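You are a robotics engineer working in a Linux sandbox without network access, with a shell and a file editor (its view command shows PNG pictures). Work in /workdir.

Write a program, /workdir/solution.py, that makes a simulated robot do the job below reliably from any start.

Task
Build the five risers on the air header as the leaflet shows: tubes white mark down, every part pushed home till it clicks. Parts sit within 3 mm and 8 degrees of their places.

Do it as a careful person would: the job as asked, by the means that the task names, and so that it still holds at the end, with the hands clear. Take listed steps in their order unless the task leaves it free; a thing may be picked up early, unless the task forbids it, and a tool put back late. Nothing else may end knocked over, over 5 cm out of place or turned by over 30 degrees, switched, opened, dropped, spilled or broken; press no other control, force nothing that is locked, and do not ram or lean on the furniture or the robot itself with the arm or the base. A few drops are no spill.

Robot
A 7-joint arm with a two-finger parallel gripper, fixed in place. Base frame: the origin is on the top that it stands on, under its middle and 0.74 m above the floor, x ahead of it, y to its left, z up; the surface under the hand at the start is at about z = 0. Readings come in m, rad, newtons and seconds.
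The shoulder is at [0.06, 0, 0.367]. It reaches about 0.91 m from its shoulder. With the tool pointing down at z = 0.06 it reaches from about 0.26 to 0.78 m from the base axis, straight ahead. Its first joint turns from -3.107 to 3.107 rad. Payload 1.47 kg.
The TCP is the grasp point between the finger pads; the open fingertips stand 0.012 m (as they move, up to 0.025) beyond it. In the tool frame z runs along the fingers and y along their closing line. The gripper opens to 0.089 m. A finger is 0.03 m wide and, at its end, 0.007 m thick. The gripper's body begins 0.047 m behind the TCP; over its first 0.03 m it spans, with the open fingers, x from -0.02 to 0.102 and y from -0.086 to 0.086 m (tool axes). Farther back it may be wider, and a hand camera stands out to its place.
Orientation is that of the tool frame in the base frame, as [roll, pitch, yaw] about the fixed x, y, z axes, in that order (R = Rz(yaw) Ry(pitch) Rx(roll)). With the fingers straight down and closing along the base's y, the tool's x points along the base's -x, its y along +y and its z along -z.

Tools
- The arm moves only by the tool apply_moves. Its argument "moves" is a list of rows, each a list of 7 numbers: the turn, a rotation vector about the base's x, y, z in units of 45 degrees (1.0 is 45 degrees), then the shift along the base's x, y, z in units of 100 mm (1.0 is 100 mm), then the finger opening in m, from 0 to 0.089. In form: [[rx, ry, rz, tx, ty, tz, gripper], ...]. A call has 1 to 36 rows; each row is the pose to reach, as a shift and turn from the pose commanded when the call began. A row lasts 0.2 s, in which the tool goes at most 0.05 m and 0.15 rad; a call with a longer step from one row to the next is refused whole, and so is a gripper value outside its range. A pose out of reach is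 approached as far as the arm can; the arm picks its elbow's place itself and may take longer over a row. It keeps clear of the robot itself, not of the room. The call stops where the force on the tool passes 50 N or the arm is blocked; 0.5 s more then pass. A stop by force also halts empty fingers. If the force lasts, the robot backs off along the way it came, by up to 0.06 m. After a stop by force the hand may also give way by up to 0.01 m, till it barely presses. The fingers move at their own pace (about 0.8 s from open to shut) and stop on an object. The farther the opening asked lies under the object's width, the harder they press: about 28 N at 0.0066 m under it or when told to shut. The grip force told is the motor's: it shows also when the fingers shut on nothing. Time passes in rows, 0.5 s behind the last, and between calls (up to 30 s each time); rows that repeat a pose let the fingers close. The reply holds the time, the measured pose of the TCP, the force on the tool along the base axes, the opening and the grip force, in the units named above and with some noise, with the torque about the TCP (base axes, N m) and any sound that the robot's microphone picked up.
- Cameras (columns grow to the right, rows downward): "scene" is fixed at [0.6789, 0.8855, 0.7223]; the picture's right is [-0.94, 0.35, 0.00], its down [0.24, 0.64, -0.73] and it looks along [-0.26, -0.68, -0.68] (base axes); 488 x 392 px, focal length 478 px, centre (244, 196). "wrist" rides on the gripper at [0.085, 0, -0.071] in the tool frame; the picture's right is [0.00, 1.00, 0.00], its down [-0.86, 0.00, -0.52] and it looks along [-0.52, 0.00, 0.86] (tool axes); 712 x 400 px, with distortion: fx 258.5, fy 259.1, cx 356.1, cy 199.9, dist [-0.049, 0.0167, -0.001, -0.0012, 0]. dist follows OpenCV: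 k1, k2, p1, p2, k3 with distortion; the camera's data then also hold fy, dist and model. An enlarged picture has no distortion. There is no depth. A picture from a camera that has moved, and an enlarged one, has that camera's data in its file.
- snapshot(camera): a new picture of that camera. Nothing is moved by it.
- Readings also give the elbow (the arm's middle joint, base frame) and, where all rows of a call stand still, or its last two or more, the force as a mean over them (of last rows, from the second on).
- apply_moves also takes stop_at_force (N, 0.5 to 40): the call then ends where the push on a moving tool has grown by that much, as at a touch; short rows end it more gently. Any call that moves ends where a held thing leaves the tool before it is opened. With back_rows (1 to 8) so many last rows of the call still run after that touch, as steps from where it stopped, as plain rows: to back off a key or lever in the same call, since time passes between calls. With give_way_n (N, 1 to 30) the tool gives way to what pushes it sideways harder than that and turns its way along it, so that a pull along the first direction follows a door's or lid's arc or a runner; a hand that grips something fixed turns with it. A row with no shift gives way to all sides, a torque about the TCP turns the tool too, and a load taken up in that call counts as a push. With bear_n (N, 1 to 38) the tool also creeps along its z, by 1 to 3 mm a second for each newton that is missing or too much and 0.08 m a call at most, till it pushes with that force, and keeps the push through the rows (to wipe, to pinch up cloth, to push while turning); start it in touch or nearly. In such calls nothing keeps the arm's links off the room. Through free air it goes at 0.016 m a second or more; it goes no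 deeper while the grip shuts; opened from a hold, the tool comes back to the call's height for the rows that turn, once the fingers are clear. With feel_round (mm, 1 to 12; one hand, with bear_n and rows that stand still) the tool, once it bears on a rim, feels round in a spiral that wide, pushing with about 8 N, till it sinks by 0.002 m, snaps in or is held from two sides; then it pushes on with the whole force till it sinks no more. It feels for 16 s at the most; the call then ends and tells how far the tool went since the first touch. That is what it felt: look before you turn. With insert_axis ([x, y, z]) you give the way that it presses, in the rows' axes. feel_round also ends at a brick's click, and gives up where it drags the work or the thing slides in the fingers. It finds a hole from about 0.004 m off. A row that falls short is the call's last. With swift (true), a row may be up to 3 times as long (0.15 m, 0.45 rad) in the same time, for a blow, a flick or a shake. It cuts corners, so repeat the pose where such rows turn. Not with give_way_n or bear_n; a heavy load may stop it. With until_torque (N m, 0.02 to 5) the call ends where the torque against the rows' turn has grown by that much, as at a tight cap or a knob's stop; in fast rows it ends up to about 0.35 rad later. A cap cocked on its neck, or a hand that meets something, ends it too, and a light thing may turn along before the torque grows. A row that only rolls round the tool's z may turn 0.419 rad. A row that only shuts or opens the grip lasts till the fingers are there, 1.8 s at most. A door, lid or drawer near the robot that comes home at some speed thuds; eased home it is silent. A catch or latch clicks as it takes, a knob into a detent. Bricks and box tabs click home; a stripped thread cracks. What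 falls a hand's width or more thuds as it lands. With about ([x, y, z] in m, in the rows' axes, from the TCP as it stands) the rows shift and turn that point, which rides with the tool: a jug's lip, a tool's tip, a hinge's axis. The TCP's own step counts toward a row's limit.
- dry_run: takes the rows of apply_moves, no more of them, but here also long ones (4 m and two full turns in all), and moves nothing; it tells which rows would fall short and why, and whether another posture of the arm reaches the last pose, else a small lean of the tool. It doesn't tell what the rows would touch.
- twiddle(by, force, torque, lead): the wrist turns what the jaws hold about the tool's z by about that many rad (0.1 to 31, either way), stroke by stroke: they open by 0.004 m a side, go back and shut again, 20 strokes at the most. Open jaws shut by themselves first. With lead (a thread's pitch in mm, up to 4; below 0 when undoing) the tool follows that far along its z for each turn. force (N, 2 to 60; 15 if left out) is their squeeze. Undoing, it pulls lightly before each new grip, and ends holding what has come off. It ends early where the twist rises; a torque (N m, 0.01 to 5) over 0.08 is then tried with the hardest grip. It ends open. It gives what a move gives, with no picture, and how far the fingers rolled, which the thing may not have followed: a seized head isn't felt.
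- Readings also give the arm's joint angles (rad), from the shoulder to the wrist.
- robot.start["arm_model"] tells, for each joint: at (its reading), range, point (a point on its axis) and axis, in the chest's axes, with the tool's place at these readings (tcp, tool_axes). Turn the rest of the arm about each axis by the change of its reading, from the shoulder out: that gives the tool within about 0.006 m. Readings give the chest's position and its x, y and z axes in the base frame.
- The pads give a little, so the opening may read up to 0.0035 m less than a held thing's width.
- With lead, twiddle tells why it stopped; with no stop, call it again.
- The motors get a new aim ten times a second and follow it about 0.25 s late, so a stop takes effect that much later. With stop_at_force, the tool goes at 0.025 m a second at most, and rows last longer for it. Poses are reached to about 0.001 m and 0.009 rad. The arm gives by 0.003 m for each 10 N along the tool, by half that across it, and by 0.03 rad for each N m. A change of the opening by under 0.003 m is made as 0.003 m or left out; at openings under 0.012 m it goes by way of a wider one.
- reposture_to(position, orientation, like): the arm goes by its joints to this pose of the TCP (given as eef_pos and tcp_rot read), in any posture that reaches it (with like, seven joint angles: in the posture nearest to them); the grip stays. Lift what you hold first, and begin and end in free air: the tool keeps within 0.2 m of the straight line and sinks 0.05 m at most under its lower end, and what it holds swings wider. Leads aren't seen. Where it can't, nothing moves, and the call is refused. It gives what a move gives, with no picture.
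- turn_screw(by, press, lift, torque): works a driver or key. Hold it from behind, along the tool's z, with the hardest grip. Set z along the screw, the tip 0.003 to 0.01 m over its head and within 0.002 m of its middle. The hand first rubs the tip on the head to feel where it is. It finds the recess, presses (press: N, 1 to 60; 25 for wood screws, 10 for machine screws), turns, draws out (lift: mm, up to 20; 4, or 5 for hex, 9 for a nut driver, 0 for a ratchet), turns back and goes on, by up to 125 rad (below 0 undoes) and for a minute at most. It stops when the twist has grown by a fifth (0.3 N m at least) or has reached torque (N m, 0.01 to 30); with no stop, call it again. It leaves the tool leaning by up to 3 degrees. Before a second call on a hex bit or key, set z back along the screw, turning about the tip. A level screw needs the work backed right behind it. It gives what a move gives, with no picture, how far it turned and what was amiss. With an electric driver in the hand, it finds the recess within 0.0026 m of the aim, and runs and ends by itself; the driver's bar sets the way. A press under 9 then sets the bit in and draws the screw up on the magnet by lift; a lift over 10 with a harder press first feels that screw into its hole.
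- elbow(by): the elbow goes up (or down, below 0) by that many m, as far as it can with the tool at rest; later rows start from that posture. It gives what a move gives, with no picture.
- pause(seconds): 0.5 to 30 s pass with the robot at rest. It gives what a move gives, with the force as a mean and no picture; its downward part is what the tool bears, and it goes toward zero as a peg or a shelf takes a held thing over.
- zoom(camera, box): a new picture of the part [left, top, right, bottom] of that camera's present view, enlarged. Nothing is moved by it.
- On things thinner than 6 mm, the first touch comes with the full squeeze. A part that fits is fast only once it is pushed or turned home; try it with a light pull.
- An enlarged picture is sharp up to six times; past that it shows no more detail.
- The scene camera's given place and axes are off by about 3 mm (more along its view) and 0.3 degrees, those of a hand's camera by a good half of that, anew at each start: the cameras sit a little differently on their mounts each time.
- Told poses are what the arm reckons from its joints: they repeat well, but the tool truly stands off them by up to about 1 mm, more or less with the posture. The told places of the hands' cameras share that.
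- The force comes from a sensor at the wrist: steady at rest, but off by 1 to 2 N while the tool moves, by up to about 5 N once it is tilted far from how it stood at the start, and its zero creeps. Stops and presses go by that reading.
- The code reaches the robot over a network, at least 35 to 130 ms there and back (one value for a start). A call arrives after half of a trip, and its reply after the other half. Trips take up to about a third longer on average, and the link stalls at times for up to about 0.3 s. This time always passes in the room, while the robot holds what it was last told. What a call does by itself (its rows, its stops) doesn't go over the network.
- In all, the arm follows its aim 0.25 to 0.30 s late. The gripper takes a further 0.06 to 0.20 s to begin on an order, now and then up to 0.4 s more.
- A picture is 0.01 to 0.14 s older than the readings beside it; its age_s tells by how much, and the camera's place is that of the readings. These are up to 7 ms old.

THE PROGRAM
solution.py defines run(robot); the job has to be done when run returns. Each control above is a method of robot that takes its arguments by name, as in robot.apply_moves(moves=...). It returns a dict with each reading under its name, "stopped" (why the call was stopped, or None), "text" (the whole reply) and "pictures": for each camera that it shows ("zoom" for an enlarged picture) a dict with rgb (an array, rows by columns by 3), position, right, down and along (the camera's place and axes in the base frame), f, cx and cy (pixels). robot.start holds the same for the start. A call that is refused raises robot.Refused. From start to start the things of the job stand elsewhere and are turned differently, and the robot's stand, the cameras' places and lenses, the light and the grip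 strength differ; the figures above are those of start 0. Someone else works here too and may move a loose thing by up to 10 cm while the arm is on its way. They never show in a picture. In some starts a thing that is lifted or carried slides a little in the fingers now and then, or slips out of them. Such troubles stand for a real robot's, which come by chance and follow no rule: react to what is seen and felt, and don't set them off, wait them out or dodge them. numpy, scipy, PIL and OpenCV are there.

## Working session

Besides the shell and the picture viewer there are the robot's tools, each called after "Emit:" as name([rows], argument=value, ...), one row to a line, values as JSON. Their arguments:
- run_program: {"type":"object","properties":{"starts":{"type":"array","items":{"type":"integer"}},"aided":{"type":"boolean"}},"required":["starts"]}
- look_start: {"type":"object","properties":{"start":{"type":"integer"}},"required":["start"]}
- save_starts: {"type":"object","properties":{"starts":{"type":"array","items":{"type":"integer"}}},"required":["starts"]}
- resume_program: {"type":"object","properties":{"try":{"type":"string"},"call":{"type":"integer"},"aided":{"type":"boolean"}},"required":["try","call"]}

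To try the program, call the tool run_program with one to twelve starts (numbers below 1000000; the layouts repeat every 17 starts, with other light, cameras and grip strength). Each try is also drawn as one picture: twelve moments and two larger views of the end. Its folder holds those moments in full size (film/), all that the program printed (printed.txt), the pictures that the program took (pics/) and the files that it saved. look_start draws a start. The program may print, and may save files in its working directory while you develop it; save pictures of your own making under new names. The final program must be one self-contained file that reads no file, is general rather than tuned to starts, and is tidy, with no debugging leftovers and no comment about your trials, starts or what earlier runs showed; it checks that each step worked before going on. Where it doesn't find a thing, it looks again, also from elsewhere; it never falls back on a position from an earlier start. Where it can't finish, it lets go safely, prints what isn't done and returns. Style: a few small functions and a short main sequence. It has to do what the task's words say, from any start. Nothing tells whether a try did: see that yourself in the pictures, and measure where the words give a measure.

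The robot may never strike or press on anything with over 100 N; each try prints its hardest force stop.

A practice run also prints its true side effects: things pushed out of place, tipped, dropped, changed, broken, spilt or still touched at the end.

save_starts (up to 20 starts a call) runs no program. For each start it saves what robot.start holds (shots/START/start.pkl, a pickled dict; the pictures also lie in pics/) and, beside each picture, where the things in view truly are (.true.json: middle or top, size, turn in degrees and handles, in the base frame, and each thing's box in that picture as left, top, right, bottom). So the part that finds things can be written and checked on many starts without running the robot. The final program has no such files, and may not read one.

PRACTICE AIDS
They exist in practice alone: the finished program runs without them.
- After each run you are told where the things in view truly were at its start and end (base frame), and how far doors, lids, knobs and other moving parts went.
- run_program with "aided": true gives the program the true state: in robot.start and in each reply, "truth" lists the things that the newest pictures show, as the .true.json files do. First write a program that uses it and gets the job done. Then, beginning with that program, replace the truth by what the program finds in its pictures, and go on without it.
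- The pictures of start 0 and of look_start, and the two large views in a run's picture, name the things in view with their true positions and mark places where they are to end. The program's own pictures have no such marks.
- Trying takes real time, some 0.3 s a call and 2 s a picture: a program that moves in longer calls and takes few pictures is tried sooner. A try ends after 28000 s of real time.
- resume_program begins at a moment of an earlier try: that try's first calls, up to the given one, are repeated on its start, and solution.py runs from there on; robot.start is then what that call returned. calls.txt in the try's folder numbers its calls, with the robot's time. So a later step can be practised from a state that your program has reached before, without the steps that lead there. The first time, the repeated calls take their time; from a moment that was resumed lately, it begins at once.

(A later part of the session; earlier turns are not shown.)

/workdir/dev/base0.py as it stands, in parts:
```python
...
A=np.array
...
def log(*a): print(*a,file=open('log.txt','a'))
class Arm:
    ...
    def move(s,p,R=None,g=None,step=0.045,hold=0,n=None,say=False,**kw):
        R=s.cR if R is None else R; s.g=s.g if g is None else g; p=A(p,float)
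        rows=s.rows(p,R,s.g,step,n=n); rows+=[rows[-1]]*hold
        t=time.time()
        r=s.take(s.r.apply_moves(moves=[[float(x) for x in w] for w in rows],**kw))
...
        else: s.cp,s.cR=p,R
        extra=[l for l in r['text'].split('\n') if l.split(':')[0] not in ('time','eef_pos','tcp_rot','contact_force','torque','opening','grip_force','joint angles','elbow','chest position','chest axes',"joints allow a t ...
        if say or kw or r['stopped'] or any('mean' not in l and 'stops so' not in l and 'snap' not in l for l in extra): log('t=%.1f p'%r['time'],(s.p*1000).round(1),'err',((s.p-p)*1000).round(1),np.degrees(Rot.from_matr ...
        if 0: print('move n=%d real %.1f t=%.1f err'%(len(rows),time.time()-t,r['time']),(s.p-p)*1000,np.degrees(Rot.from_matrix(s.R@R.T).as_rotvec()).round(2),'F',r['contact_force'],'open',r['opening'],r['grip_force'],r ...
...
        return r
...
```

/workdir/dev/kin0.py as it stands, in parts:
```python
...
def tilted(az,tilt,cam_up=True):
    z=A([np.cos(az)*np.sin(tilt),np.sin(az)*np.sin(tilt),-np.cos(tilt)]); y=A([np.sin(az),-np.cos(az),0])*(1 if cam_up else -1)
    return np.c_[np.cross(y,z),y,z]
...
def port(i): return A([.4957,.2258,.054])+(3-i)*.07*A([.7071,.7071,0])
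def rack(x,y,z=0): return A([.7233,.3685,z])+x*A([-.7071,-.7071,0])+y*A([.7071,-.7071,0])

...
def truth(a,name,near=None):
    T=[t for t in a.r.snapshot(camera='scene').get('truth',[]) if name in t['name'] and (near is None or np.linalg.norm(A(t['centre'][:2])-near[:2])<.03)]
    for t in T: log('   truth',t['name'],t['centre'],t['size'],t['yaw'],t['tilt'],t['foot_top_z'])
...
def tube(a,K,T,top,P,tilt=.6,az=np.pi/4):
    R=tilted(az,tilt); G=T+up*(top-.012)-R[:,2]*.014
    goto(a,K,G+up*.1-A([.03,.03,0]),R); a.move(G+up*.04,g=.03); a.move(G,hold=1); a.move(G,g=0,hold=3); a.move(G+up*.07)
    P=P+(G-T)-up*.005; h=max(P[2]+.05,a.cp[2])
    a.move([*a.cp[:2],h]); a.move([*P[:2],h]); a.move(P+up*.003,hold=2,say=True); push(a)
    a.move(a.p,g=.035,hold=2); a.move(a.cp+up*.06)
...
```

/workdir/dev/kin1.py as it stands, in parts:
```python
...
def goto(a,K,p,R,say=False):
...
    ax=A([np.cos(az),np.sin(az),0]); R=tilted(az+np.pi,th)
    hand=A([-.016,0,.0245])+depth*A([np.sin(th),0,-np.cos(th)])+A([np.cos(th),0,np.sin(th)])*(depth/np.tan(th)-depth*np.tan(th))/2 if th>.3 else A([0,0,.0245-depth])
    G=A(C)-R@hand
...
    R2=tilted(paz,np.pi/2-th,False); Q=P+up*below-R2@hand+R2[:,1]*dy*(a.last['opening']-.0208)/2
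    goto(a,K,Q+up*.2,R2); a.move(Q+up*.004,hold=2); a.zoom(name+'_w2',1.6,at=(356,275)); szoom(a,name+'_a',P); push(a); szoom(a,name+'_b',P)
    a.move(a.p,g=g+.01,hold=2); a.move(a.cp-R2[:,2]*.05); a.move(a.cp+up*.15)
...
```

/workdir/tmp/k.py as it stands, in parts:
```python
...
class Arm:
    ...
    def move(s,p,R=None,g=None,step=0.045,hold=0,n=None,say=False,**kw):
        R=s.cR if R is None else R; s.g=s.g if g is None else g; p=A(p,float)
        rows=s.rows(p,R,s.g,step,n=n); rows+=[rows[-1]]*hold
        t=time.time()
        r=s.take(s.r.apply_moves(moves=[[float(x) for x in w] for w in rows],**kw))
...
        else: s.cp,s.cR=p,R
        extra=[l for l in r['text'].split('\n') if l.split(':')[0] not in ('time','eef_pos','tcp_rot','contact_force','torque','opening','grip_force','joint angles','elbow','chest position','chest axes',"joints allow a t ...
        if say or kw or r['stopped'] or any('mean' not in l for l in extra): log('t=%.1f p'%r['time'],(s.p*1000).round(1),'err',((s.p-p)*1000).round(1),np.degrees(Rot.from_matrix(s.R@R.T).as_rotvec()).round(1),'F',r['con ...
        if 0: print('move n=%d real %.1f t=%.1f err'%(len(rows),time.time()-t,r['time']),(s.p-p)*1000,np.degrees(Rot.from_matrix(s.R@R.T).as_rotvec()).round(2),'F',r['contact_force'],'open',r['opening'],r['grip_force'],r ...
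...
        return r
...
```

```bash
cd /workdir; sed 's/  */ /g' runs/016_start0/log.txt | grep -v refused | cut -c1-300
```

```text
green
goto [ 0.1 0.31 0.74 2.14 -1.92 1. -0.86] minz 0.191
t=198.8 p [572.8 327.4 87.9] err [ -1.5 0.8 -32. ] [-0.9 -7.2 -0.8] F [4.8, 5.1, 0.3] T [0.18, 0.22, 0.04] open 0.0208 27.5 ['the tool went since the first touch: [-0.0018, 0.0, -0.025]', 'heard: snap', 'stops so far: 1, the hardest at 65 N', 'stopped in row 2: the force on the tool passed its limit
t=200.9 p [572.9 328. 88.1] err [0.1 0.6 0.2] [ 0.1 -0.2 -0. ] F [-0.9, 2.7, 0.5] T [-0.08, 0.03, -0.21] open 0.0499 0.1 ['stops so far: 1, the hardest at 65 N']
t=202.1 p [526.4 331.2 107.4] err [ 0.4 -0.3 2.4] [ 0. -1.8 -0.1] F [-0.3, 0.2, 0.0] T [-0.03, 0.01, -0.03] open 0.0504 0.1 ['stops so far: 1, the hardest at 65 N']
t=203.5 p [526.3 331.7 257.5] err [0.3 0.2 2.5] [-0. -1.7 -0.1] F [0.0, 0.5, 0.1] T [-0.04, 0.04, -0.09] open 0.0504 0.1 ['stops so far: 1, the hardest at 65 N']
 truth green-banded check valve [0.594, 0.325, 0.097] [0.021, 0.02, 0.05] 84.0 0 [0.072, 0.122]
white flipped
goto [ 1.19 0.55 -0.69 1.92 -2.78 -0.99 -0.45] minz 0.107
t=210.8 p [341. 217.8 56. ] err [ 0.9 -0.2 -0.2] [-0.1 -0. 0.1] F [0.3, 0.2, 0.0] T [-0.03, 0.04, 0.0] open 0.0504 0.1 ['stops so far: 1, the hardest at 65 N']
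t=212.4 p [340.6 218.4 26.7] err [0.5 0.4 0.5] [ 0. -0. 0.1] F [-0.6, 0.4, -0.3] T [-0.07, -0.08, 0.01] open 0.0504 0.0 ['stops so far: 1, the hardest at 65 N']
t=214.2 p [340.1 217.4 26.8] err [ 0. -0.6 0.6] [ 0. -0. 0.1] F [-0.6, 0.4, 0.2] T [-0.07, -0.1, 0.01] open 0.0329 28.3 ['stops so far: 1, the hardest at 65 N']
t=215.6 p [339.4 218. 186.4] err [-0.7 0. 0.2] [-0.1 0. 0.2] F [-0.3, 0.0, -0.8] T [-0.03, -0.03, 0.0] open 0.0329 27.7 ['stops so far: 1, the hardest at 65 N']
goto [ 0.6 -0.38 0.51 2.89 -1.42 1.24 -0.61] minz 0.166
t=223.4 p [379. 128.2 117.8] err [-0.4 0. -0.1] [ 0.1 -0. 0.1] F [-0.3, 0.4, -0.2] T [-0.03, 0.03, -0.07] open 0.0329 28.0 ['stops so far: 1, the hardest at 65 N']
t=240.5 p [376.8 128.6 99.6] err [ -2.6 0.4 -18.3] [ 0.2 -3.1 -0.1] F [0.5, 0.9, 16.4] T [-0.09, -0.21, -0.08] open 0.0329 28.3 ["out of reach, approached as far as the arm can: row 2 (row 2: the arm would meet the robot's body; short by 0.0 m and 0.0 rad)", 'the tool went since the first touch: [-0
t=241.8 p [376.9 128.8 99.5] err [ 0.1 0.2 -0.1] [-0. -0. -0.1] F [-0.3, 0.3, 20.6] T [-0.09, -0.23, -0.09] open 0.0329 28.0 ["out of reach, approached as far as the arm can: row 1 (row 1: the arm would meet the robot's body; short by 0.0 m and 0.0 rad)", 'stops so far: 1, the hardest at 65 N']
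t=244.1 p [377.3 128.6 99.5] err [ 0.4 -0.2 0. ] [-0. -0.1 0.1] F [0.0, 0.4, 0.3] T [-0.02, 0.05, -0.08] open 0.0595 0.0 ['stops so far: 1, the hardest at 65 N']
t=244.9 p [357.6 136. 97.6] err [ 25.3 -13.6 -10.6] [0.3 0.9 0.1] F [0.1, 0.1, 0.0] T [-0.03, 0.02, -0.05] open 0.0595 0.0 ["out of reach, approached as far as the arm can: row 1 (row 1: the arm would meet the robot's body; short by 0.007 m and 0.0 rad)", 'stops so far: 1, the hardest at 65 N']
t=246.4 p [358. 136.2 248. ] err [0.4 0.2 0.4] [-0.1 0.1 0.1] F [-0.5, 0.3, 0.2] T [-0.03, 0.04, -0.04] open 0.0595 0.2 ['stops so far: 1, the hardest at 65 N']
cap
goto [ 0.15 0.18 0.72 2.41 -1.28 0.8 2.25] minz 0.179
t=254.5 p [426.7 272.4 61.3] err [0.1 0.9 0.2] [-0. -0.1 -0.2] F [-0.5, 0.4, 0.7] T [-0.05, 0.01, -0.04] open 0.0396 0.1 ['stops so far: 1, the hardest at 65 N']
t=256.1 p [426.5 271.6 31.3] err [-0.1 0.1 0.2] [-0. -0.1 -0.2] F [-0.2, 0.2, 0.0] T [-0.04, -0.02, -0.02] open 0.0396 0.1 ['stops so far: 1, the hardest at 65 N']
t=257.9 p [426.5 271.6 31.3] err [-0.1 0.1 0.2] [-0. -0.1 -0.1] F [-0.2, 0.2, 0.2] T [-0.05, -0.03, -0.03] open 0.0208 28.2 ['stops so far: 1, the hardest at 65 N']
t=259.3 p [426.7 271. 190.9] err [ 0.1 -0.5 -0.2] [ 0. -0. -0.1] F [0.1, 0.5, 0.7] T [-0.04, 0.08, -0.06] open 0.0208 28.3 ['stops so far: 1, the hardest at 65 N']
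goto [-0.19 -0.21 0.94 2.37 -0.97 0.8 -1.27] minz 0.191
t=270.2 p [476.9 234.7 137.7] err [ 0.3 0. -0.2] [ 0. -0. -0.1] F [-0.1, 0.0, 0.4] T [0.01, 0.05, 0.0] open 0.0208 27.7 ['stops so far: 1, the hardest at 65 N']
t=278.7 p [473.9 237.1 74. ] err [ -2.7 2.4 -63.9] [-4.5 -9.5 -2.7] F [-0.6, 0.3, 1.5] T [-0.06, -0.02, -0.02] open 0.0124 27.5 ['the tool went since the first touch: [-0.0037, 0.0018, -0.0592]', 'heard: snap', 'stops so far: 1, the hardest at 65 N', 'stopped in row 2: it sank and bears again, or is
t=280.3 p [473.9 237.1 74. ] err [0. 0. 0.] [0. 0. 0.] F [-0.1, 0.3, 0.2] T [-0.03, 0.03, -0.05] open 0.0496 0.1 ['stops so far: 1, the hardest at 65 N']
t=281.4 p [438.9 252.8 105.2] err [-0.3 -0.5 -0.9] [ 0. -0. 0.2] F [0.1, 0.3, 0.2] T [-0.02, 0.05, -0.08] open 0.0496 0.0 ['stops so far: 1, the hardest at 65 N']
t=282.8 p [439.3 253.7 255.7] err [ 0.1 0.4 -0.4] [0.1 0.1 0.2] F [-0.2, 0.5, 0.9] T [-0.01, 0.08, -0.05] open 0.0496 0.0 ['stops so far: 1, the hardest at 65 N']
 truth black end cap [0.495, 0.226, 0.111] [0.021, 0.02, 0.026] 64.0 0 [0.098, 0.124]
```

```bash
cd /workdir; cat >> dev/kin1.py <<'E'
DATA=[]
def press(a,name,steps=(3,3,2,2,2,2,2,2)):
    r=a.move(a.cp,hold=2); F0=A(r['mean force']); T0=A(r['torque']); p0=a.p.copy(); e0=a.cp-a.p
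    for d in steps:
        F=A(a.last['mean force'])-F0
        r=a.move(a.cp-up*d*.001+A([F[0],F[1],0])*.00025,hold=2); F=A(r['mean force'])-F0
        DATA.append((a.q.copy(),a.cp-a.p-e0,Rot.from_matrix(a.cR@a.R.T).as_rotvec(),F,A(r['torque'])-T0)); pickle.dump(DATA,open('C.pkl','wb'))
        log(name,'dp',((a.p-p0)*1000).round(1),'cmd',((a.cp-a.p)*1000).round(1),'F',F.round(1),'T',(A(r['torque'])-T0).round(2),'snap' in r['text'])
        if 'snap' in r['text'] or F[2]>36 or r['stopped']: break
    a.move(a.p,hold=1)
def push(a,F=35,feel=3):
    z=a.p[2]; a.move(a.cp-up*.022,stop_at_force=4,n=6)
    if z-a.p[2]<.012: a.move(a.cp,bear_n=10,insert_axis=DOWN,feel_round=4,n=2)
    press(a,'')
E
python3 - <<'E'
s=open('/workdir/dev/base0.py').read()
s=s.replace("any('mean' not in l for l in extra)","any('mean' not in l and 'stops so' not in l and 'snap' not in l for l in extra)").replace("if 'mean force' not in l]","if 'mean force' not in l and 'stops so' not in l]")
open('/workdir/dev/base0.py','w').write(s)
E
cat dev/base0.py dev/kin0.py dev/kin1.py > solution.py; cat >> solution.py <<'E'
def run(robot):
    a=Arm(robot);K=None; rad=np.radians
    truth(a,'white')
    R=tilted(rad(65),0); P=port(5)*[1,1,0]+up*(.118+.006)
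    goto(a,K,P+up*.08,R); a.move(P,g=.04,hold=1); a.move(P,g=0,hold=2,say=True); press(a,'white'); a.move(a.cp,g=.04,hold=2); a.move(a.cp+up*.1)
    truth(a,'white')
    log('red1 as truth'); lying(a,K,'red1',[.254,.114,.01],rad(-79),rad(10),.028,port(2)+up*.060,rad(-25),g=.05,dy=-1)
    truth(a,'red-h')
    log('tube on white'); tube(a,K,rack(0,-.09),.057,port(5)+up*.064)
    log('tube on green'); tube(a,K,rack(0,-.045),.057,port(1)+up*.068)
    truth(a,'short')
E
```

```text
(no output)
```

Emit:
resume_program(try="runs/016_start0", call=160, aided=true)

```text
refused: call: 1 to 156 in that try
```

```bash
cd /workdir; sed 's/  */ /g' runs/017_start0/log.txt | grep -v refused | cut -c1-230
```

```text
sed: can't read runs/017_start0/log.txt: No such file or directory
```

Emit:
resume_program(try="runs/016_start0", call=156, aided=true)

```text
start 0: the program ran to its end; ended at 396 s after 98 calls; force stops 1, the hardest at 82 N; side effects: none; picture: runs/017_start0/film.png
truly, at the start (base frame, m): short blue tube middle [0.688, 0.46, 0.031], turned -135.0 degrees; green-banded check valve middle [0.327, -0.12, 0.01], turned -107.0 degrees; short blue tube middle [0.66, 0.432, 0.031], turned -135.0 degrees; push-in gauge middle [0.517, 0.035, 0.022], turned 122.0 degrees; long blue tube middle [0.752, 0.397, 0.044], turned -135.0 degrees; red-handled valve middle [0.208, 0.069, 0.012], turned 88.0 degrees; short blue tube middle [0.631, 0.404, 0.031], turned -135.0 degrees; push-in coupler middle [0.393, -0.063, 0.01], turned 157.0 degrees; yellow dust plug middle [0.602, 0.171, 0.01], turned 108.0 degrees; long blue tube middle [0.723, 0.368, 0.044], turned -135.0 degrees; black end cap middle [0.433, 0.269, 0.01], turned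 -111.0 degrees; long blue tube middle [0.695, 0.34, 0.044], turned -135.0 degrees; red-handled valve middle [0.254, 0.114, 0.01], turned 11.0 degrees; short blue tube middle [0.72, 0.429, 0.031], turned -135.0 degrees; push-in coupler middle [0.265, -0.065, 0.02], turned 131.0 degrees; yellow dust plug middle [0.312, -0.177, 0.01], turned 116.0 degrees
truly, at the end (base frame, m): short blue tube middle [0.688, 0.46, 0.031], turned -135.0 degrees; green-banded check valve middle [0.594, 0.325, 0.098], turned 85.0 degrees; short blue tube middle [0.396, 0.127, 0.132], turned -137.0 degrees; push-in gauge middle [0.517, 0.035, 0.022], turned 122.0 degrees; long blue tube middle [0.544, 0.276, 0.075], turned -120.0 degrees; red-handled valve middle [0.208, 0.069, 0.012], turned 88.0 degrees; short blue tube middle [0.396, 0.127, 0.062], turned -136.0 degrees; push-in coupler middle [0.393, -0.063, 0.01], turned 157.0 degrees; yellow dust plug middle [0.602, 0.171, 0.01], turned 108.0 degrees; long blue tube middle [0.495, 0.226, 0.075], turned -135.0 degrees; black end cap middle [0.495, 0.226, 0.111], turned 65.0 degrees; long blue tube middle [0.445, 0.177, 0.075], turned -136.0 degrees; red-handled valve middle [0.471, 0.308, 0.017], turned 53.0 degrees; short blue tube middle [0.72, 0.429, 0.031], turned -135.0 degrees; push-in coupler middle [0.265, -0.065, 0.02], turned 131.0 degrees; yellow dust plug middle [0.312, -0.177, 0.01], turned 116.0 degrees
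```

```bash
cd /workdir; sed 's/  */ /g' $(ls -d runs/*/ | tail -1)log.txt | grep -v refused | cut -c1-230
```

```text
goto [-0.05 -0.17 0.42 2.61 0.11 0.7 -0.86] minz 0.189
t=276.4 p [396.1 126.8 124.4] err [-0.6 -0. 0.4] [-0.1 -0. 0. ] F [0.1, 0.1, 0.5] T [-0.03, 0.01, -0.01] open 0.0208 28.0 []
white dp [1. 0.1 0.1] cmd [-0.4 -0.1 -3.5] F [-3.6 -0.5 8.9] T [0.02 0.19 0. ] False
white dp [1.1 0.3 0.1] cmd [-1.4 -0.4 -6.5] F [-4.3 -1.2 15.5] T [0.01 0.25 0.01] False
white dp [1.1 0.4 0. ] cmd [-2.5 -0.8 -8.4] F [-4.4 -1.1 19.9] T [ 0.03 0.26 -0.01] False
white dp [ 1.3 1. -0.5] cmd [-3.8 -1.7 -9.9] F [-5. -0.9 24.2] T [ 0.08 0.21 -0.07] False
white dp [ 0.6 0.7 -1.7] cmd [ -4.3 -1.6 -10.7] F [-3.2 -0.1 23.7] T [ 0.08 0.15 -0.07] False
white dp [ 0.5 0.7 -3.3] cmd [ -5. -1.6 -11.1] F [-2.8 0.4 24.2] T [ 0.06 0.23 -0.07] False
white dp [ 0.4 1. -5.1] cmd [ -5.6 -1.8 -11.3] F [-2. -0. 24.5] T [-0.02 0.13 -0.06] False
white dp [ 0.3 1.4 -6.8] cmd [ -6. -2.2 -11.6] F [-2.2 -0.4 26.1] T [-0.02 0.09 -0.04] False
red1 as truth
goto [-1.16 -0.39 1.21 2.69 -2.35 -0.8 0.78] minz 0.186
t=302.7 p [254.3 111.3 27.1] err [-0.2 0.1 0.9] [0. 0. 0.] F [0.3, 0.5, 0.3] T [-0.1, 0.04, 0.01] open 0.0331 27.3 []
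goto [ 0.08 0.35 0.96 2.19 -1.74 1.56 -0.78] minz 0.183
t=313.9 p [528.6 277.1 144.8] err [ 0.7 0.5 17.9] [ 0.1 -0. -0.1] F [-0.6, 0.4, 0.6] T [-0.05, 0.0, -0.08] open 0.0331 27.8 ["stopped in row 4: the force on the tool changed by as much as was asked; the commanded pose now lies on 
t=322.1 p [524.8 273.5 130.5] err [ -3.8 -3.6 -14.3] [-0.6 -1.3 -0.3] F [-0.7, -0.1, 1.4] T [-0.04, 0.09, -0.05] open 0.0331 27.6 ['the tool went since the first touch: [-0.0039, -0.0033, -0.0143]', 'stopped in row 2: it sank and 
 dp [ 0.1 0.1 -0.1] cmd [-0.2 -0.1 -2.9] F [-2.2 -1.2 5.9] T [-0.08 -0.01 -0.02] False
 dp [ 0.3 0.1 -0.2] cmd [-1. -0.4 -5.8] F [-4.1 -1.5 11.7] T [-0.14 -0.1 -0.04] False
 dp [ 0.2 0.2 -0.3] cmd [-1.9 -0.9 -7.7] F [-4.4 -2.2 15.4] T [-0.15 -0.13 -0.05] False
 dp [-0.2 0. -0.4] cmd [-2.6 -1.2 -9.6] F [-3.2 -1.8 18.1] T [-0.1 -0.2 0.02] False
 dp [-0.3 -0.2 -0.5] cmd [ -3.3 -1.5 -11.5] F [-3.4 -1.3 21.5] T [-0.1 -0.26 -0.03] False
 dp [-0.4 0.1 -0.5] cmd [ -4. -2.1 -13.5] F [-3.5 -1.9 25.2] T [-0.12 -0.3 -0.01] False
 dp [-0.5 -0.1 -0.6] cmd [ -4.8 -2.4 -15.4] F [-3.6 -1.5 28.3] T [-0.09 -0.42 -0.01] False
 dp [-0.8 -0.3 -0.8] cmd [ -5.4 -2.6 -17.2] F [-2.8 -1.4 31.7] T [-0.07 -0.46 -0.01] False
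t=336.7 p [480. 293.5 139.4] err [-0.2 -0.6 0.3] [ 0.4 -0.1 0.1] F [0.0, 0.0, 0.2] T [-0.02, 0.05, -0.04] open 0.0604 0.0 ['heard: thud']
 truth red-handled valve [0.208, 0.069, 0.012] [0.021, 0.033, 0.056] 88.0 90 [-0.003, 0.027]
 truth red-handled valve [0.471, 0.308, 0.017] [0.021, 0.033, 0.056] 53.0 90 [0.0, 0.033]
tube on white
goto [ 0.3 0.74 0.29 1.81 -0.37 0.04 0.04] minz 0.101
t=353.8 p [391. 121.4 173.3] err [-0.1 0.2 0.7] [ 0.1 0.1 -0. ] F [-0.3, 0.5, 0.2] T [-0.1, -0.02, -0.05] open 0.0127 28.1 []
t=355.6 p [391.2 121.3 157.5] err [0.1 0.1 6.9] [ 0. 0.1 -0.1] F [-0.4, 0.3, 0.5] T [-0.04, -0.05, -0.04] open 0.0127 28.3 ["stopped in row 6: the force on the tool changed by as much as was asked; the commanded pose now lies on t
 dp [ 0.9 0.7 -0.9] cmd [-0.8 -0.6 -2.2] F [-1.1 0.1 7.8] T [-0.06 -0.05 -0.01] False
 dp [ 1.1 0.5 -1. ] cmd [-1.3 -0.4 -5.1] F [-2.8 0. 16.2] T [0.1 0.1 0.02] False
 dp [ 1.2 0.7 -1. ] cmd [-2.1 -0.6 -7.1] F [-3.8 -0.8 22.6] T [0.04 0.15 0. ] False
 dp [ 1.2 0.8 -1.1] cmd [-3. -0.9 -9. ] F [-3.6 -0.7 27.2] T [0.12 0.11 0.01] False
 dp [ 1.6 1.1 -1.1] cmd [ -4.3 -1.4 -11. ] F [-3.8 -0.5 32. ] T [0.18 0.05 0.02] False
 dp [ 1.4 1.4 -1.4] cmd [ -5.1 -1.8 -12.7] F [-3.1 -0.4 34.8] T [ 0.27 -0.08 0.02] False
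 dp [ 1.1 1.2 -3.8] cmd [ -5.6 -1.7 -12.3] F [-2.7 -0.4 34.3] T [0.26 0.03 0.01] False
 dp [ 1. 1.3 -4.1] cmd [ -6.1 -1.9 -14. ] F [-2.7 -0.6 38.2] T [0.24 0. 0.01] False
tube on green
goto [ 0.63 0.74 -0.05 1.7 0.89 0.17 -1.02] minz 0.157
t=382.2 p [589.1 319.4 176.8] err [-0. 0.2 0.2] [-0.1 -0.1 0.1] F [-0.2, 0.3, 0.1] T [-0.07, -0.01, -0.02] open 0.0127 27.6 []
t=384.1 p [589.4 319.6 161.7] err [0.3 0.4 7.1] [-0.1 -0.1 0.1] F [-0.5, 0.3, 1.3] T [-0.09, 0.05, -0.02] open 0.0127 27.7 ["stopped in row 6: the force on the tool changed by as much as was asked; the commanded pose now lies on t
 dp [ 0.2 0. -0.2] cmd [-0.1 0. -2.8] F [-0.7 -0.2 3.3] T [ 0.01 -0.03 -0.01] False
 dp [ 0.4 0.5 -0.5] cmd [-0.5 -0.5 -5.5] F [-1.3 -0.5 7.1] T [0.01 0.01 0. ] False
 dp [ 0.5 0.8 -0.8] cmd [-0.9 -1. -7.2] F [-1.7 -1. 9.8] T [0. 0.05 0.02] False
 dp [ 0.9 0.6 -1.2] cmd [-1.7 -1. -8.8] F [-1.8 -0.8 11.7] T [-0.04 0.05 0.01] False
 dp [ 0.8 0.7 -1.2] cmd [ -2.1 -1.3 -10.8] F [-1.9 -1.2 13.7] T [-0.01 0.03 0. ] False
 dp [ 0.3 0.5 -1.7] cmd [ -2. -1.4 -12.3] F [-3. -1. 16.2] T [-0.02 0.09 -0.01] True
 truth short blue tube [0.688, 0.46, 0.031] [0.013, 0.013, 0.052] -135.0 0 [0.005, 0.057]
 truth short blue tube [0.396, 0.127, 0.132] [0.013, 0.013, 0.052] -137.0 0 [0.106, 0.158]
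 truth short blue tube [0.396, 0.127, 0.062] [0.013, 0.013, 0.052] -136.0 0 [0.036, 0.088]
 truth short blue tube [0.72, 0.429, 0.031] [0.013, 0.013, 0.052] -135.0 0 [0.005, 0.057]
```

```bash
cd /workdir; ls; ls runs; cat dev/base0.py dev/kin0.py dev/kin1.py; cat tmp/common.py
```

```text
dev
pics
runs
shots
solution.py
start0
tmp
002_start1
003_start0
004_start0
005_start0
006_start0
007_start0
008_start0
009_start0
010_start0
011_start0
012_start0
013_start0
014_start0
015_start0
016_start0
017_start0
import time, pickle
import signal; signal.alarm(600)
import numpy as np, cv2
from scipy.spatial.transform import Rotation as Rot
np.set_printoptions(precision=4,suppress=True,linewidth=200)
A=np.array
def unit(v): v=A(v,float); return v/np.linalg.norm(v)
CAM_P=A([0.085,0,-0.071]); CAM_R=A([[0,1,0],[-0.8557,0,-0.5175],[-0.5175,0,0.8557]]).T
def log(*a): print(*a,file=open('log.txt','a'))
class Arm:
    def __init__(s,robot):
        s.r=robot; s.take(robot.start); s.cp,s.cR=s.p.copy(),s.R.copy(); s.g=min(0.089,robot.start['opening']); s.log=[]
    def take(s,r):
        s.last=r; s.p=A(r['eef_pos']); s.R=Rot.from_euler('xyz',r['tcp_rot']).as_matrix(); s.q=A(r['joint angles']); return r
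    def rows(s,p,R,g,step=0.045,turn=0.14,n=None):
        d=p-s.cp; w=Rot.from_matrix(R@s.cR.T).as_rotvec()
        n=n or int(max(1,np.ceil(np.linalg.norm(d)/step),np.ceil(np.linalg.norm(w)/turn)))
        return [[*(w*k/n/(np.pi/4)),*(d*k/n*10),g] for k in range(1,n+1)]
    def move(s,p,R=None,g=None,step=0.045,hold=0,n=None,say=False,**kw):
        R=s.cR if R is None else R; s.g=s.g if g is None else g; p=A(p,float)
        rows=s.rows(p,R,s.g,step,n=n); rows+=[rows[-1]]*hold
        t=time.time()
        r=s.take(s.r.apply_moves(moves=[[float(x) for x in w] for w in rows],**kw))
        if r['stopped'] or kw or 'short' in r['text']: s.cp,s.cR=s.p.copy(),s.R.copy()
        else: s.cp,s.cR=p,R
        extra=[l for l in r['text'].split('\n') if l.split(':')[0] not in ('time','eef_pos','tcp_rot','contact_force','torque','opening','grip_force','joint angles','elbow','chest position','chest axes',"joints allow a turn about the tool's z of")]
        if say or kw or r['stopped'] or any('mean' not in l and 'stops so' not in l and 'snap' not in l for l in extra): log('t=%.1f p'%r['time'],(s.p*1000).round(1),'err',((s.p-p)*1000).round(1),np.degrees(Rot.from_matrix(s.R@R.T).as_rotvec()).round(1),'F',r['contact_force'],'T',r['torque'],'open',r['opening'],r['grip_force'],[l for l in extra if 'mean force' not in l and 'stops so' not in l])
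        if 0: print('move n=%d real %.1f t=%.1f err'%(len(rows),time.time()-t,r['time']),(s.p-p)*1000,np.degrees(Rot.from_matrix(s.R@R.T).as_rotvec()).round(2),'F',r['contact_force'],'open',r['opening'],r['grip_force'],r['stopped'])
        if 0: print(r['text'], r.keys(), list(r.get('pictures',{})))
        return r
    def cam_pose(s,target,d,dist,xhint):
        d=unit(d); dn=unit(-A(xhint,float)+np.dot(xhint,d)*d); rt=np.cross(dn,d)
        R=np.c_[rt,dn,d]@CAM_R.T
        return A(target)-d*dist-R@CAM_P,R
    def zoom(s,name,k,cam='wrist',at=None):
        W,H=(712,400) if cam=='wrist' else (488,392)
        u,v=at if at is not None else (W/2,H/2)
        t=time.time()
        r=s.r.zoom(camera=cam,box=[u-W/2/k,v-H/2/k,u+W/2/k,v+H/2/k]); p=r['pictures']['zoom']
        cv2.imwrite(name+'.png',p['rgb'][:,:,::-1]); pickle.dump(dict(p,tcp=s.p,R=s.R,truth=r.get('truth')),open(name+'.pkl','wb'))
        if 0: print('zoom',name,'real %.1f'%(time.time()-t),p['f'])
        return p
def rodr(axis,ang):
    K=np.cross(np.eye(3),axis); ang=np.asarray(ang)[...,None,None]
    return np.eye(3)+np.sin(ang)*K+(1-np.cos(ang))*(K@K)
class Kin:
    def __init__(s,start):
        m=start['arm_model']; C=A(start['chest axes']).T; o=A(start['chest position'])
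        s.q0=A(m['at']); s.lo,s.hi=A(m['range']).T
        s.pt=A(m['point'])@C.T+o; s.ax=A(m['axis'])@C.T; s.ax/=np.linalg.norm(s.ax,axis=1)[:,None]
        s.p0=C@A(m['tcp'])+o; s.R0=Rot.from_matrix(C@A(m['tool_axes']).T).as_matrix()
    def fk(s,q):
        q=np.atleast_2d(q); n=len(q); R=np.tile(np.eye(3),(n,1,1)); t=np.zeros((n,3)); P=[];X=[]
        for j in range(7):
            p=R@s.pt[j]+t; P.append(p); X.append(R@s.ax[j])
            R=R@rodr(s.ax[j],q[:,j]-s.q0[j]); t=p-R@s.pt[j]
        return R@s.p0+t,R@s.R0,np.stack(P,1),np.stack(X,1)
    def ik(s,p,R,q=None,iters=60):
        p=np.atleast_2d(p);R=R.reshape(-1,3,3)
        if q is None:
            w=p-0.25*R[:,:,2]; az=np.arctan2(w[:,1],w[:,0]-0.06)
            q=np.tile(A([0,0.4,0,2.0,0,.7,0.]),(len(p),1)); q[:,0]=az
            R0=s.fk(q)[1]; D=np.swapaxes(R0,1,2)@R; q[:,6]=np.arctan2(D[:,1,0]-D[:,0,1],D[:,0,0]+D[:,1,1])
        q=np.atleast_2d(q).copy()
        for it in range(iters):
            a,B,P,X=s.fk(q); e=np.c_[p-a,0.3*Rot.from_matrix(R@np.swapaxes(B,1,2)).as_rotvec()]
            J=np.concatenate([np.cross(X,a[:,None]-P),0.3*X],2)
            Ji=J@np.linalg.inv(np.swapaxes(J,1,2)@J+1e-4*np.eye(6))
            z=np.zeros_like(q); z[:,2]=-0.3*q[:,2]*(it<iters-10)
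            d=(Ji@(e-(z[:,None]@J)[:,0])[...,None])[...,0]+z
            q=np.clip(q+d/np.maximum(1,np.abs(d).max(1)/0.4)[:,None],s.lo+.03,s.hi-.03)
        return q,np.linalg.norm(e,axis=1)
def goto(a,K,p,R,say=False):
    q,e=K.ik(A(p,float),R); t=time.time()
    r=a.take(a.r.reposture_to(position=[float(x) for x in p],orientation=Rot.from_matrix(R).as_euler('xyz').tolist(),like=q[0].tolist()))
    a.cp,a.cR=A(p,float),R
    (e[0]>.001 or r['stopped']) and log('goto ikerr %.4f'%e[0],r['stopped'])
    if say: print(r['text'])
def down(yaw): return Rot.from_euler('z',yaw).as_matrix()@np.diag([1.,-1,-1])

def tilted(az,tilt,cam_up=True):
    z=A([np.cos(az)*np.sin(tilt),np.sin(az)*np.sin(tilt),-np.cos(tilt)]); y=A([np.sin(az),-np.cos(az),0])*(1 if cam_up else -1)
    return np.c_[np.cross(y,z),y,z]
def szoom(a,name,P,k=6):
    sc=a.r.snapshot(camera='scene')['pictures']['scene'] if not hasattr(a,'sc') else a.sc; a.sc=sc; d=A(P)-sc['position']; z=d@sc['along']
    return a.zoom(name,k,'scene',(sc['cx']+sc['f']*(d@sc['right'])/z,sc['cy']+sc['f']*(d@sc['down'])/z))
def port(i): return A([.4957,.2258,.054])+(3-i)*.07*A([.7071,.7071,0])
def rack(x,y,z=0): return A([.7233,.3685,z])+x*A([-.7071,-.7071,0])+y*A([.7071,-.7071,0])

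up=A([0,0,1.]); DOWN=[0,0,-1]
def truth(a,name,near=None):
    T=[t for t in a.r.snapshot(camera='scene').get('truth',[]) if name in t['name'] and (near is None or np.linalg.norm(A(t['centre'][:2])-near[:2])<.03)]
    for t in T: log('   truth',t['name'],t['centre'],t['size'],t['yaw'],t['tilt'],t['foot_top_z'])
def push(a,F=35,feel=3):
    a.move(a.cp-up*.022,stop_at_force=5,n=6)
    a.move(a.cp,bear_n=F,insert_axis=DOWN,feel_round=feel,n=2)
def tube(a,K,T,top,P,tilt=.6,az=np.pi/4):
    R=tilted(az,tilt); G=T+up*(top-.012)-R[:,2]*.014
    goto(a,K,G+up*.1-A([.03,.03,0]),R); a.move(G+up*.04,g=.03); a.move(G,hold=1); a.move(G,g=0,hold=3); a.move(G+up*.07)
    P=P+(G-T)-up*.005; h=max(P[2]+.05,a.cp[2])
    a.move([*a.cp[:2],h]); a.move([*P[:2],h]); a.move(P+up*.003,hold=2,say=True); push(a)
    a.move(a.p,g=.035,hold=2); a.move(a.cp+up*.06)
def lying(a,K,name,C,az,th,below,P,paz,g=.04,depth=.008):
    ax=A([np.cos(az),np.sin(az),0]); R=tilted(az+np.pi,th)
    hand=A([-.016,0,.0245])+depth*A([np.sin(th),0,-np.cos(th)]) if th>.3 else A([0,0,.0245-depth])
    G=A(C)-R@hand
    goto(a,K,G+up*.15,R); a.move(G+up*.03,g=g); a.move(G,hold=2,say=True,step=.01); szoom(a,name+'_pre',C); a.move(G,g=0,hold=3,say=True); a.move(G+up*.2); a.zoom(name+'_w',1.6,at=(356,275))
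    R2=tilted(paz,np.pi/2-th,False); Q=P+up*below-R2@hand
    goto(a,K,Q+up*.1,R2); a.move(Q+up*.004,hold=2,say=True); a.zoom(name+'_w2',1.6,at=(356,275)); szoom(a,name+'_a',P); push(a); szoom(a,name+'_b',P)
    a.move(a.p,g=g+.01,hold=2); a.move(a.cp-R2[:,2]*.05); a.move(a.cp+up*.1)
SHOULDER=A([.06,0,.367]); UPPER=A([.0525,0,.293]); FORE=A([-.0775,0,.3425]); WRIST=A([-.076,0,.2468]); FLIP=np.diag([-1.,-1,1])
LO=A([-3.054,-2.024,-3.054,-.052,-3.054,-1.658,-3.054]); HI=A([3.054,2.059,3.054,3.159,3.054,3.106,3.054])
EX,EY,EZ=np.eye(3)
def fk(q):
    F=[];R=np.eye(3)
    for j in range(7): R=R@rodr((EZ,EY)[j%2],q[...,j]); F.append(R)
    E=SHOULDER+F[2]@UPPER; W=E+F[3]@FORE
    return W+F[5]@WRIST,R@FLIP,E,W,F
def ik(p,R,n=72):
    q7=np.repeat(np.linspace(-2.9,2.9,n),2); s=np.tile([1,-1],n)
    F6=R@FLIP@rodr(EZ,-q7); d=p-F6@WRIST-SHOULDER
    c=((d*d).sum(1)-UPPER@UPPER-FORE@FORE)/(2*np.linalg.norm(UPPER)*np.linalg.norm(FORE))
    with np.errstate(invalid='ignore'):
        q4=.3998+np.arccos(c); d4=rodr(EY,-q4)@UPPER+FORE; d6=np.einsum('nji,nj->ni',F6,d)
        q6=-np.arctan2(d6[:,0],d6[:,2])+s*np.arccos(d4[:,2]/np.hypot(d6[:,0],d6[:,2]))
    q6=(q6+np.pi)%(2*np.pi)-np.pi
    F5=F6@rodr(EY,-q6); d5=np.einsum('nji,nj->ni',F5,d); q5=np.arctan2(-d5[:,1]/d4[:,0],d5[:,0]/d4[:,0])
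    F3=F5@rodr(EZ,-q5)@rodr(EY,-q4); m=np.where(F3[:,2,0]<0,1,-1)
    q=np.c_[np.arctan2(m*F3[:,1,2],m*F3[:,0,2]),m*np.arccos(np.clip(F3[:,2,2],-1,1)),np.arctan2(m*F3[:,2,1],-m*F3[:,2,0]),q4,q5,q6,q7]
    return q[((q>LO+.12)&(q<HI-.12)).all(1)]
def repo(a,q):
    p,R=fk(q)[:2]
    r=a.take(a.r.reposture_to(position=p.tolist(),orientation=Rot.from_matrix(R).as_euler('xyz').tolist(),like=q.tolist())); a.cp,a.cR=p,R
    if np.abs(a.q-q).max()>.15 or r['stopped']: log('repo off',(a.q-q).round(2),r['stopped'])
def goto(a,K,p,R,say=False):
    Q=ik(A(p,float),R); E=fk(Q)[2]
    q=Q[np.argmin(-E[:,2]*5+3*(Q[:,1]<-.4)+.15*np.abs(Q-a.q).sum(1)+.3/np.minimum(Q-LO,HI-Q)[:,4:].min(1)+5*(Q[:,5]>1.9)+5*(Q[:,5]<-1))]; q0=a.q.copy()
    path=np.linspace(q0,q,30); P=fk(path)[0]; log('goto',q.round(2),'minz %.3f'%P[:,2].min())
    n=int(np.ceil(np.abs(q-q0).max()/.6))
    f=0
    while f<1:
        for st in (1,1.5,.6,2.2,.3):
            g=min(1,f+st/n+1e-9)
            try: repo(a,q0+(q-q0)*g); f=g; break
            except a.r.Refused: log('refused',a.q,(q0+(q-q0)*g).round(2))
        else: raise Exception('stuck')
def push(a,F=35,feel=3):
    a.move(a.cp,bear_n=F,insert_axis=DOWN,feel_round=feel,n=2)
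    if 'snap' not in a.last['text']: a.move(a.cp,bear_n=35,insert_axis=DOWN,give_way_n=2,n=12)
def lying(a,K,name,C,az,th,below,P,paz,g=.04,depth=.008,dy=0,skip=False):
    ax=A([np.cos(az),np.sin(az),0]); R=tilted(az+np.pi,th)
    hand=A([-.016,0,.0245])+depth*A([np.sin(th),0,-np.cos(th)])+A([np.cos(th),0,np.sin(th)])*(depth/np.tan(th)-depth*np.tan(th))/2 if th>.3 else A([0,0,.0245-depth])
    G=A(C)-R@hand
    if not skip: goto(a,K,G+up*.16,R); a.move(G+up*.03,g=g); a.move(G,hold=2,step=.01); a.move(G,g=0,hold=3,say=True); a.move(G+up*.16); a.zoom(name+'_w',1.6,at=(356,275))
    R2=tilted(paz,np.pi/2-th,False); Q=P+up*below-R2@hand+R2[:,1]*dy*(a.last['opening']-.0208)/2
    goto(a,K,Q+up*.2,R2); a.move(Q+up*.004,hold=2); a.zoom(name+'_w2',1.6,at=(356,275)); szoom(a,name+'_a',P); push(a); szoom(a,name+'_b',P)
    a.move(a.p,g=g+.01,hold=2); a.move(a.cp-R2[:,2]*.05); a.move(a.cp+up*.15)
DATA=[]
def press(a,name,steps=(3,3,2,2,2,2,2,2)):
    r=a.move(a.cp,hold=2); F0=A(r['mean force']); T0=A(r['torque']); p0=a.p.copy(); e0=a.cp-a.p
    for d in steps:
        F=A(a.last['mean force'])-F0
        r=a.move(a.cp-up*d*.001+A([F[0],F[1],0])*.00025,hold=2); F=A(r['mean force'])-F0
        DATA.append((a.q.copy(),a.cp-a.p-e0,Rot.from_matrix(a.cR@a.R.T).as_rotvec(),F,A(r['torque'])-T0)); pickle.dump(DATA,open('C.pkl','wb'))
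        log(name,'dp',((a.p-p0)*1000).round(1),'cmd',((a.cp-a.p)*1000).round(1),'F',F.round(1),'T',(A(r['torque'])-T0).round(2),'snap' in r['text'])
        if 'snap' in r['text'] or F[2]>36 or r['stopped']: break
    a.move(a.p,hold=1)
def push(a,F=35,feel=3):
    z=a.p[2]; a.move(a.cp-up*.022,stop_at_force=4,n=6)
    if z-a.p[2]<.012: a.move(a.cp,bear_n=10,insert_axis=DOWN,feel_round=4,n=2)
    press(a,'')
import pickle,numpy as np,cv2,json
np.set_printoptions(precision=3,suppress=True,linewidth=200)
A=np.array
def start(i): return pickle.load(open(f'/workdir/shots/{i}/start.pkl','rb'))
def things(i): return json.load(open(f'/workdir/shots/{i}/pics/000_scene.true.json'))['things']
def bench(i):
    L=[t for t in things(i) if t['name'].startswith('long')]
    y=np.radians(L[0]['yaw']); c=np.mean([t['centre'] for t in L],0); c[2]=0
    R=A([[np.cos(y),-np.sin(y),0],[np.sin(y),np.cos(y),0],[0,0,1]])
    return c+R@[.2615,-.0603,0],R
def ray(p,u,v):
    d=p['along']+(u-p['cx'])/p['f']*p['right']+(v-p['cy'])/p['f']*p['down']; return p['position'],d/np.linalg.norm(d)
def tri(obs,frame=True):
    M=np.zeros((3,3));b=np.zeros(3);L=[]
    for i,u,v in obs:
        o,d=ray(start(i)['pictures']['scene'],u%488,v%392)
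        if frame: c,R=bench(i); o=R.T@(o-c); d=R.T@d
        P=np.eye(3)-np.outer(d,d); M+=P; b+=P@o; L.append((P,o))
    x=np.linalg.solve(M,b); return x,A([np.linalg.norm(P@(x-o)) for P,o in L])
def onz(i,u,v,z,frame=True):
    o,d=ray(start(i)['pictures']['scene'],u%488,v%392); x=o+d*(z-o[2])/d[2]
    if frame: c,R=bench(i); x=R.T@(x-c)
    return x
```

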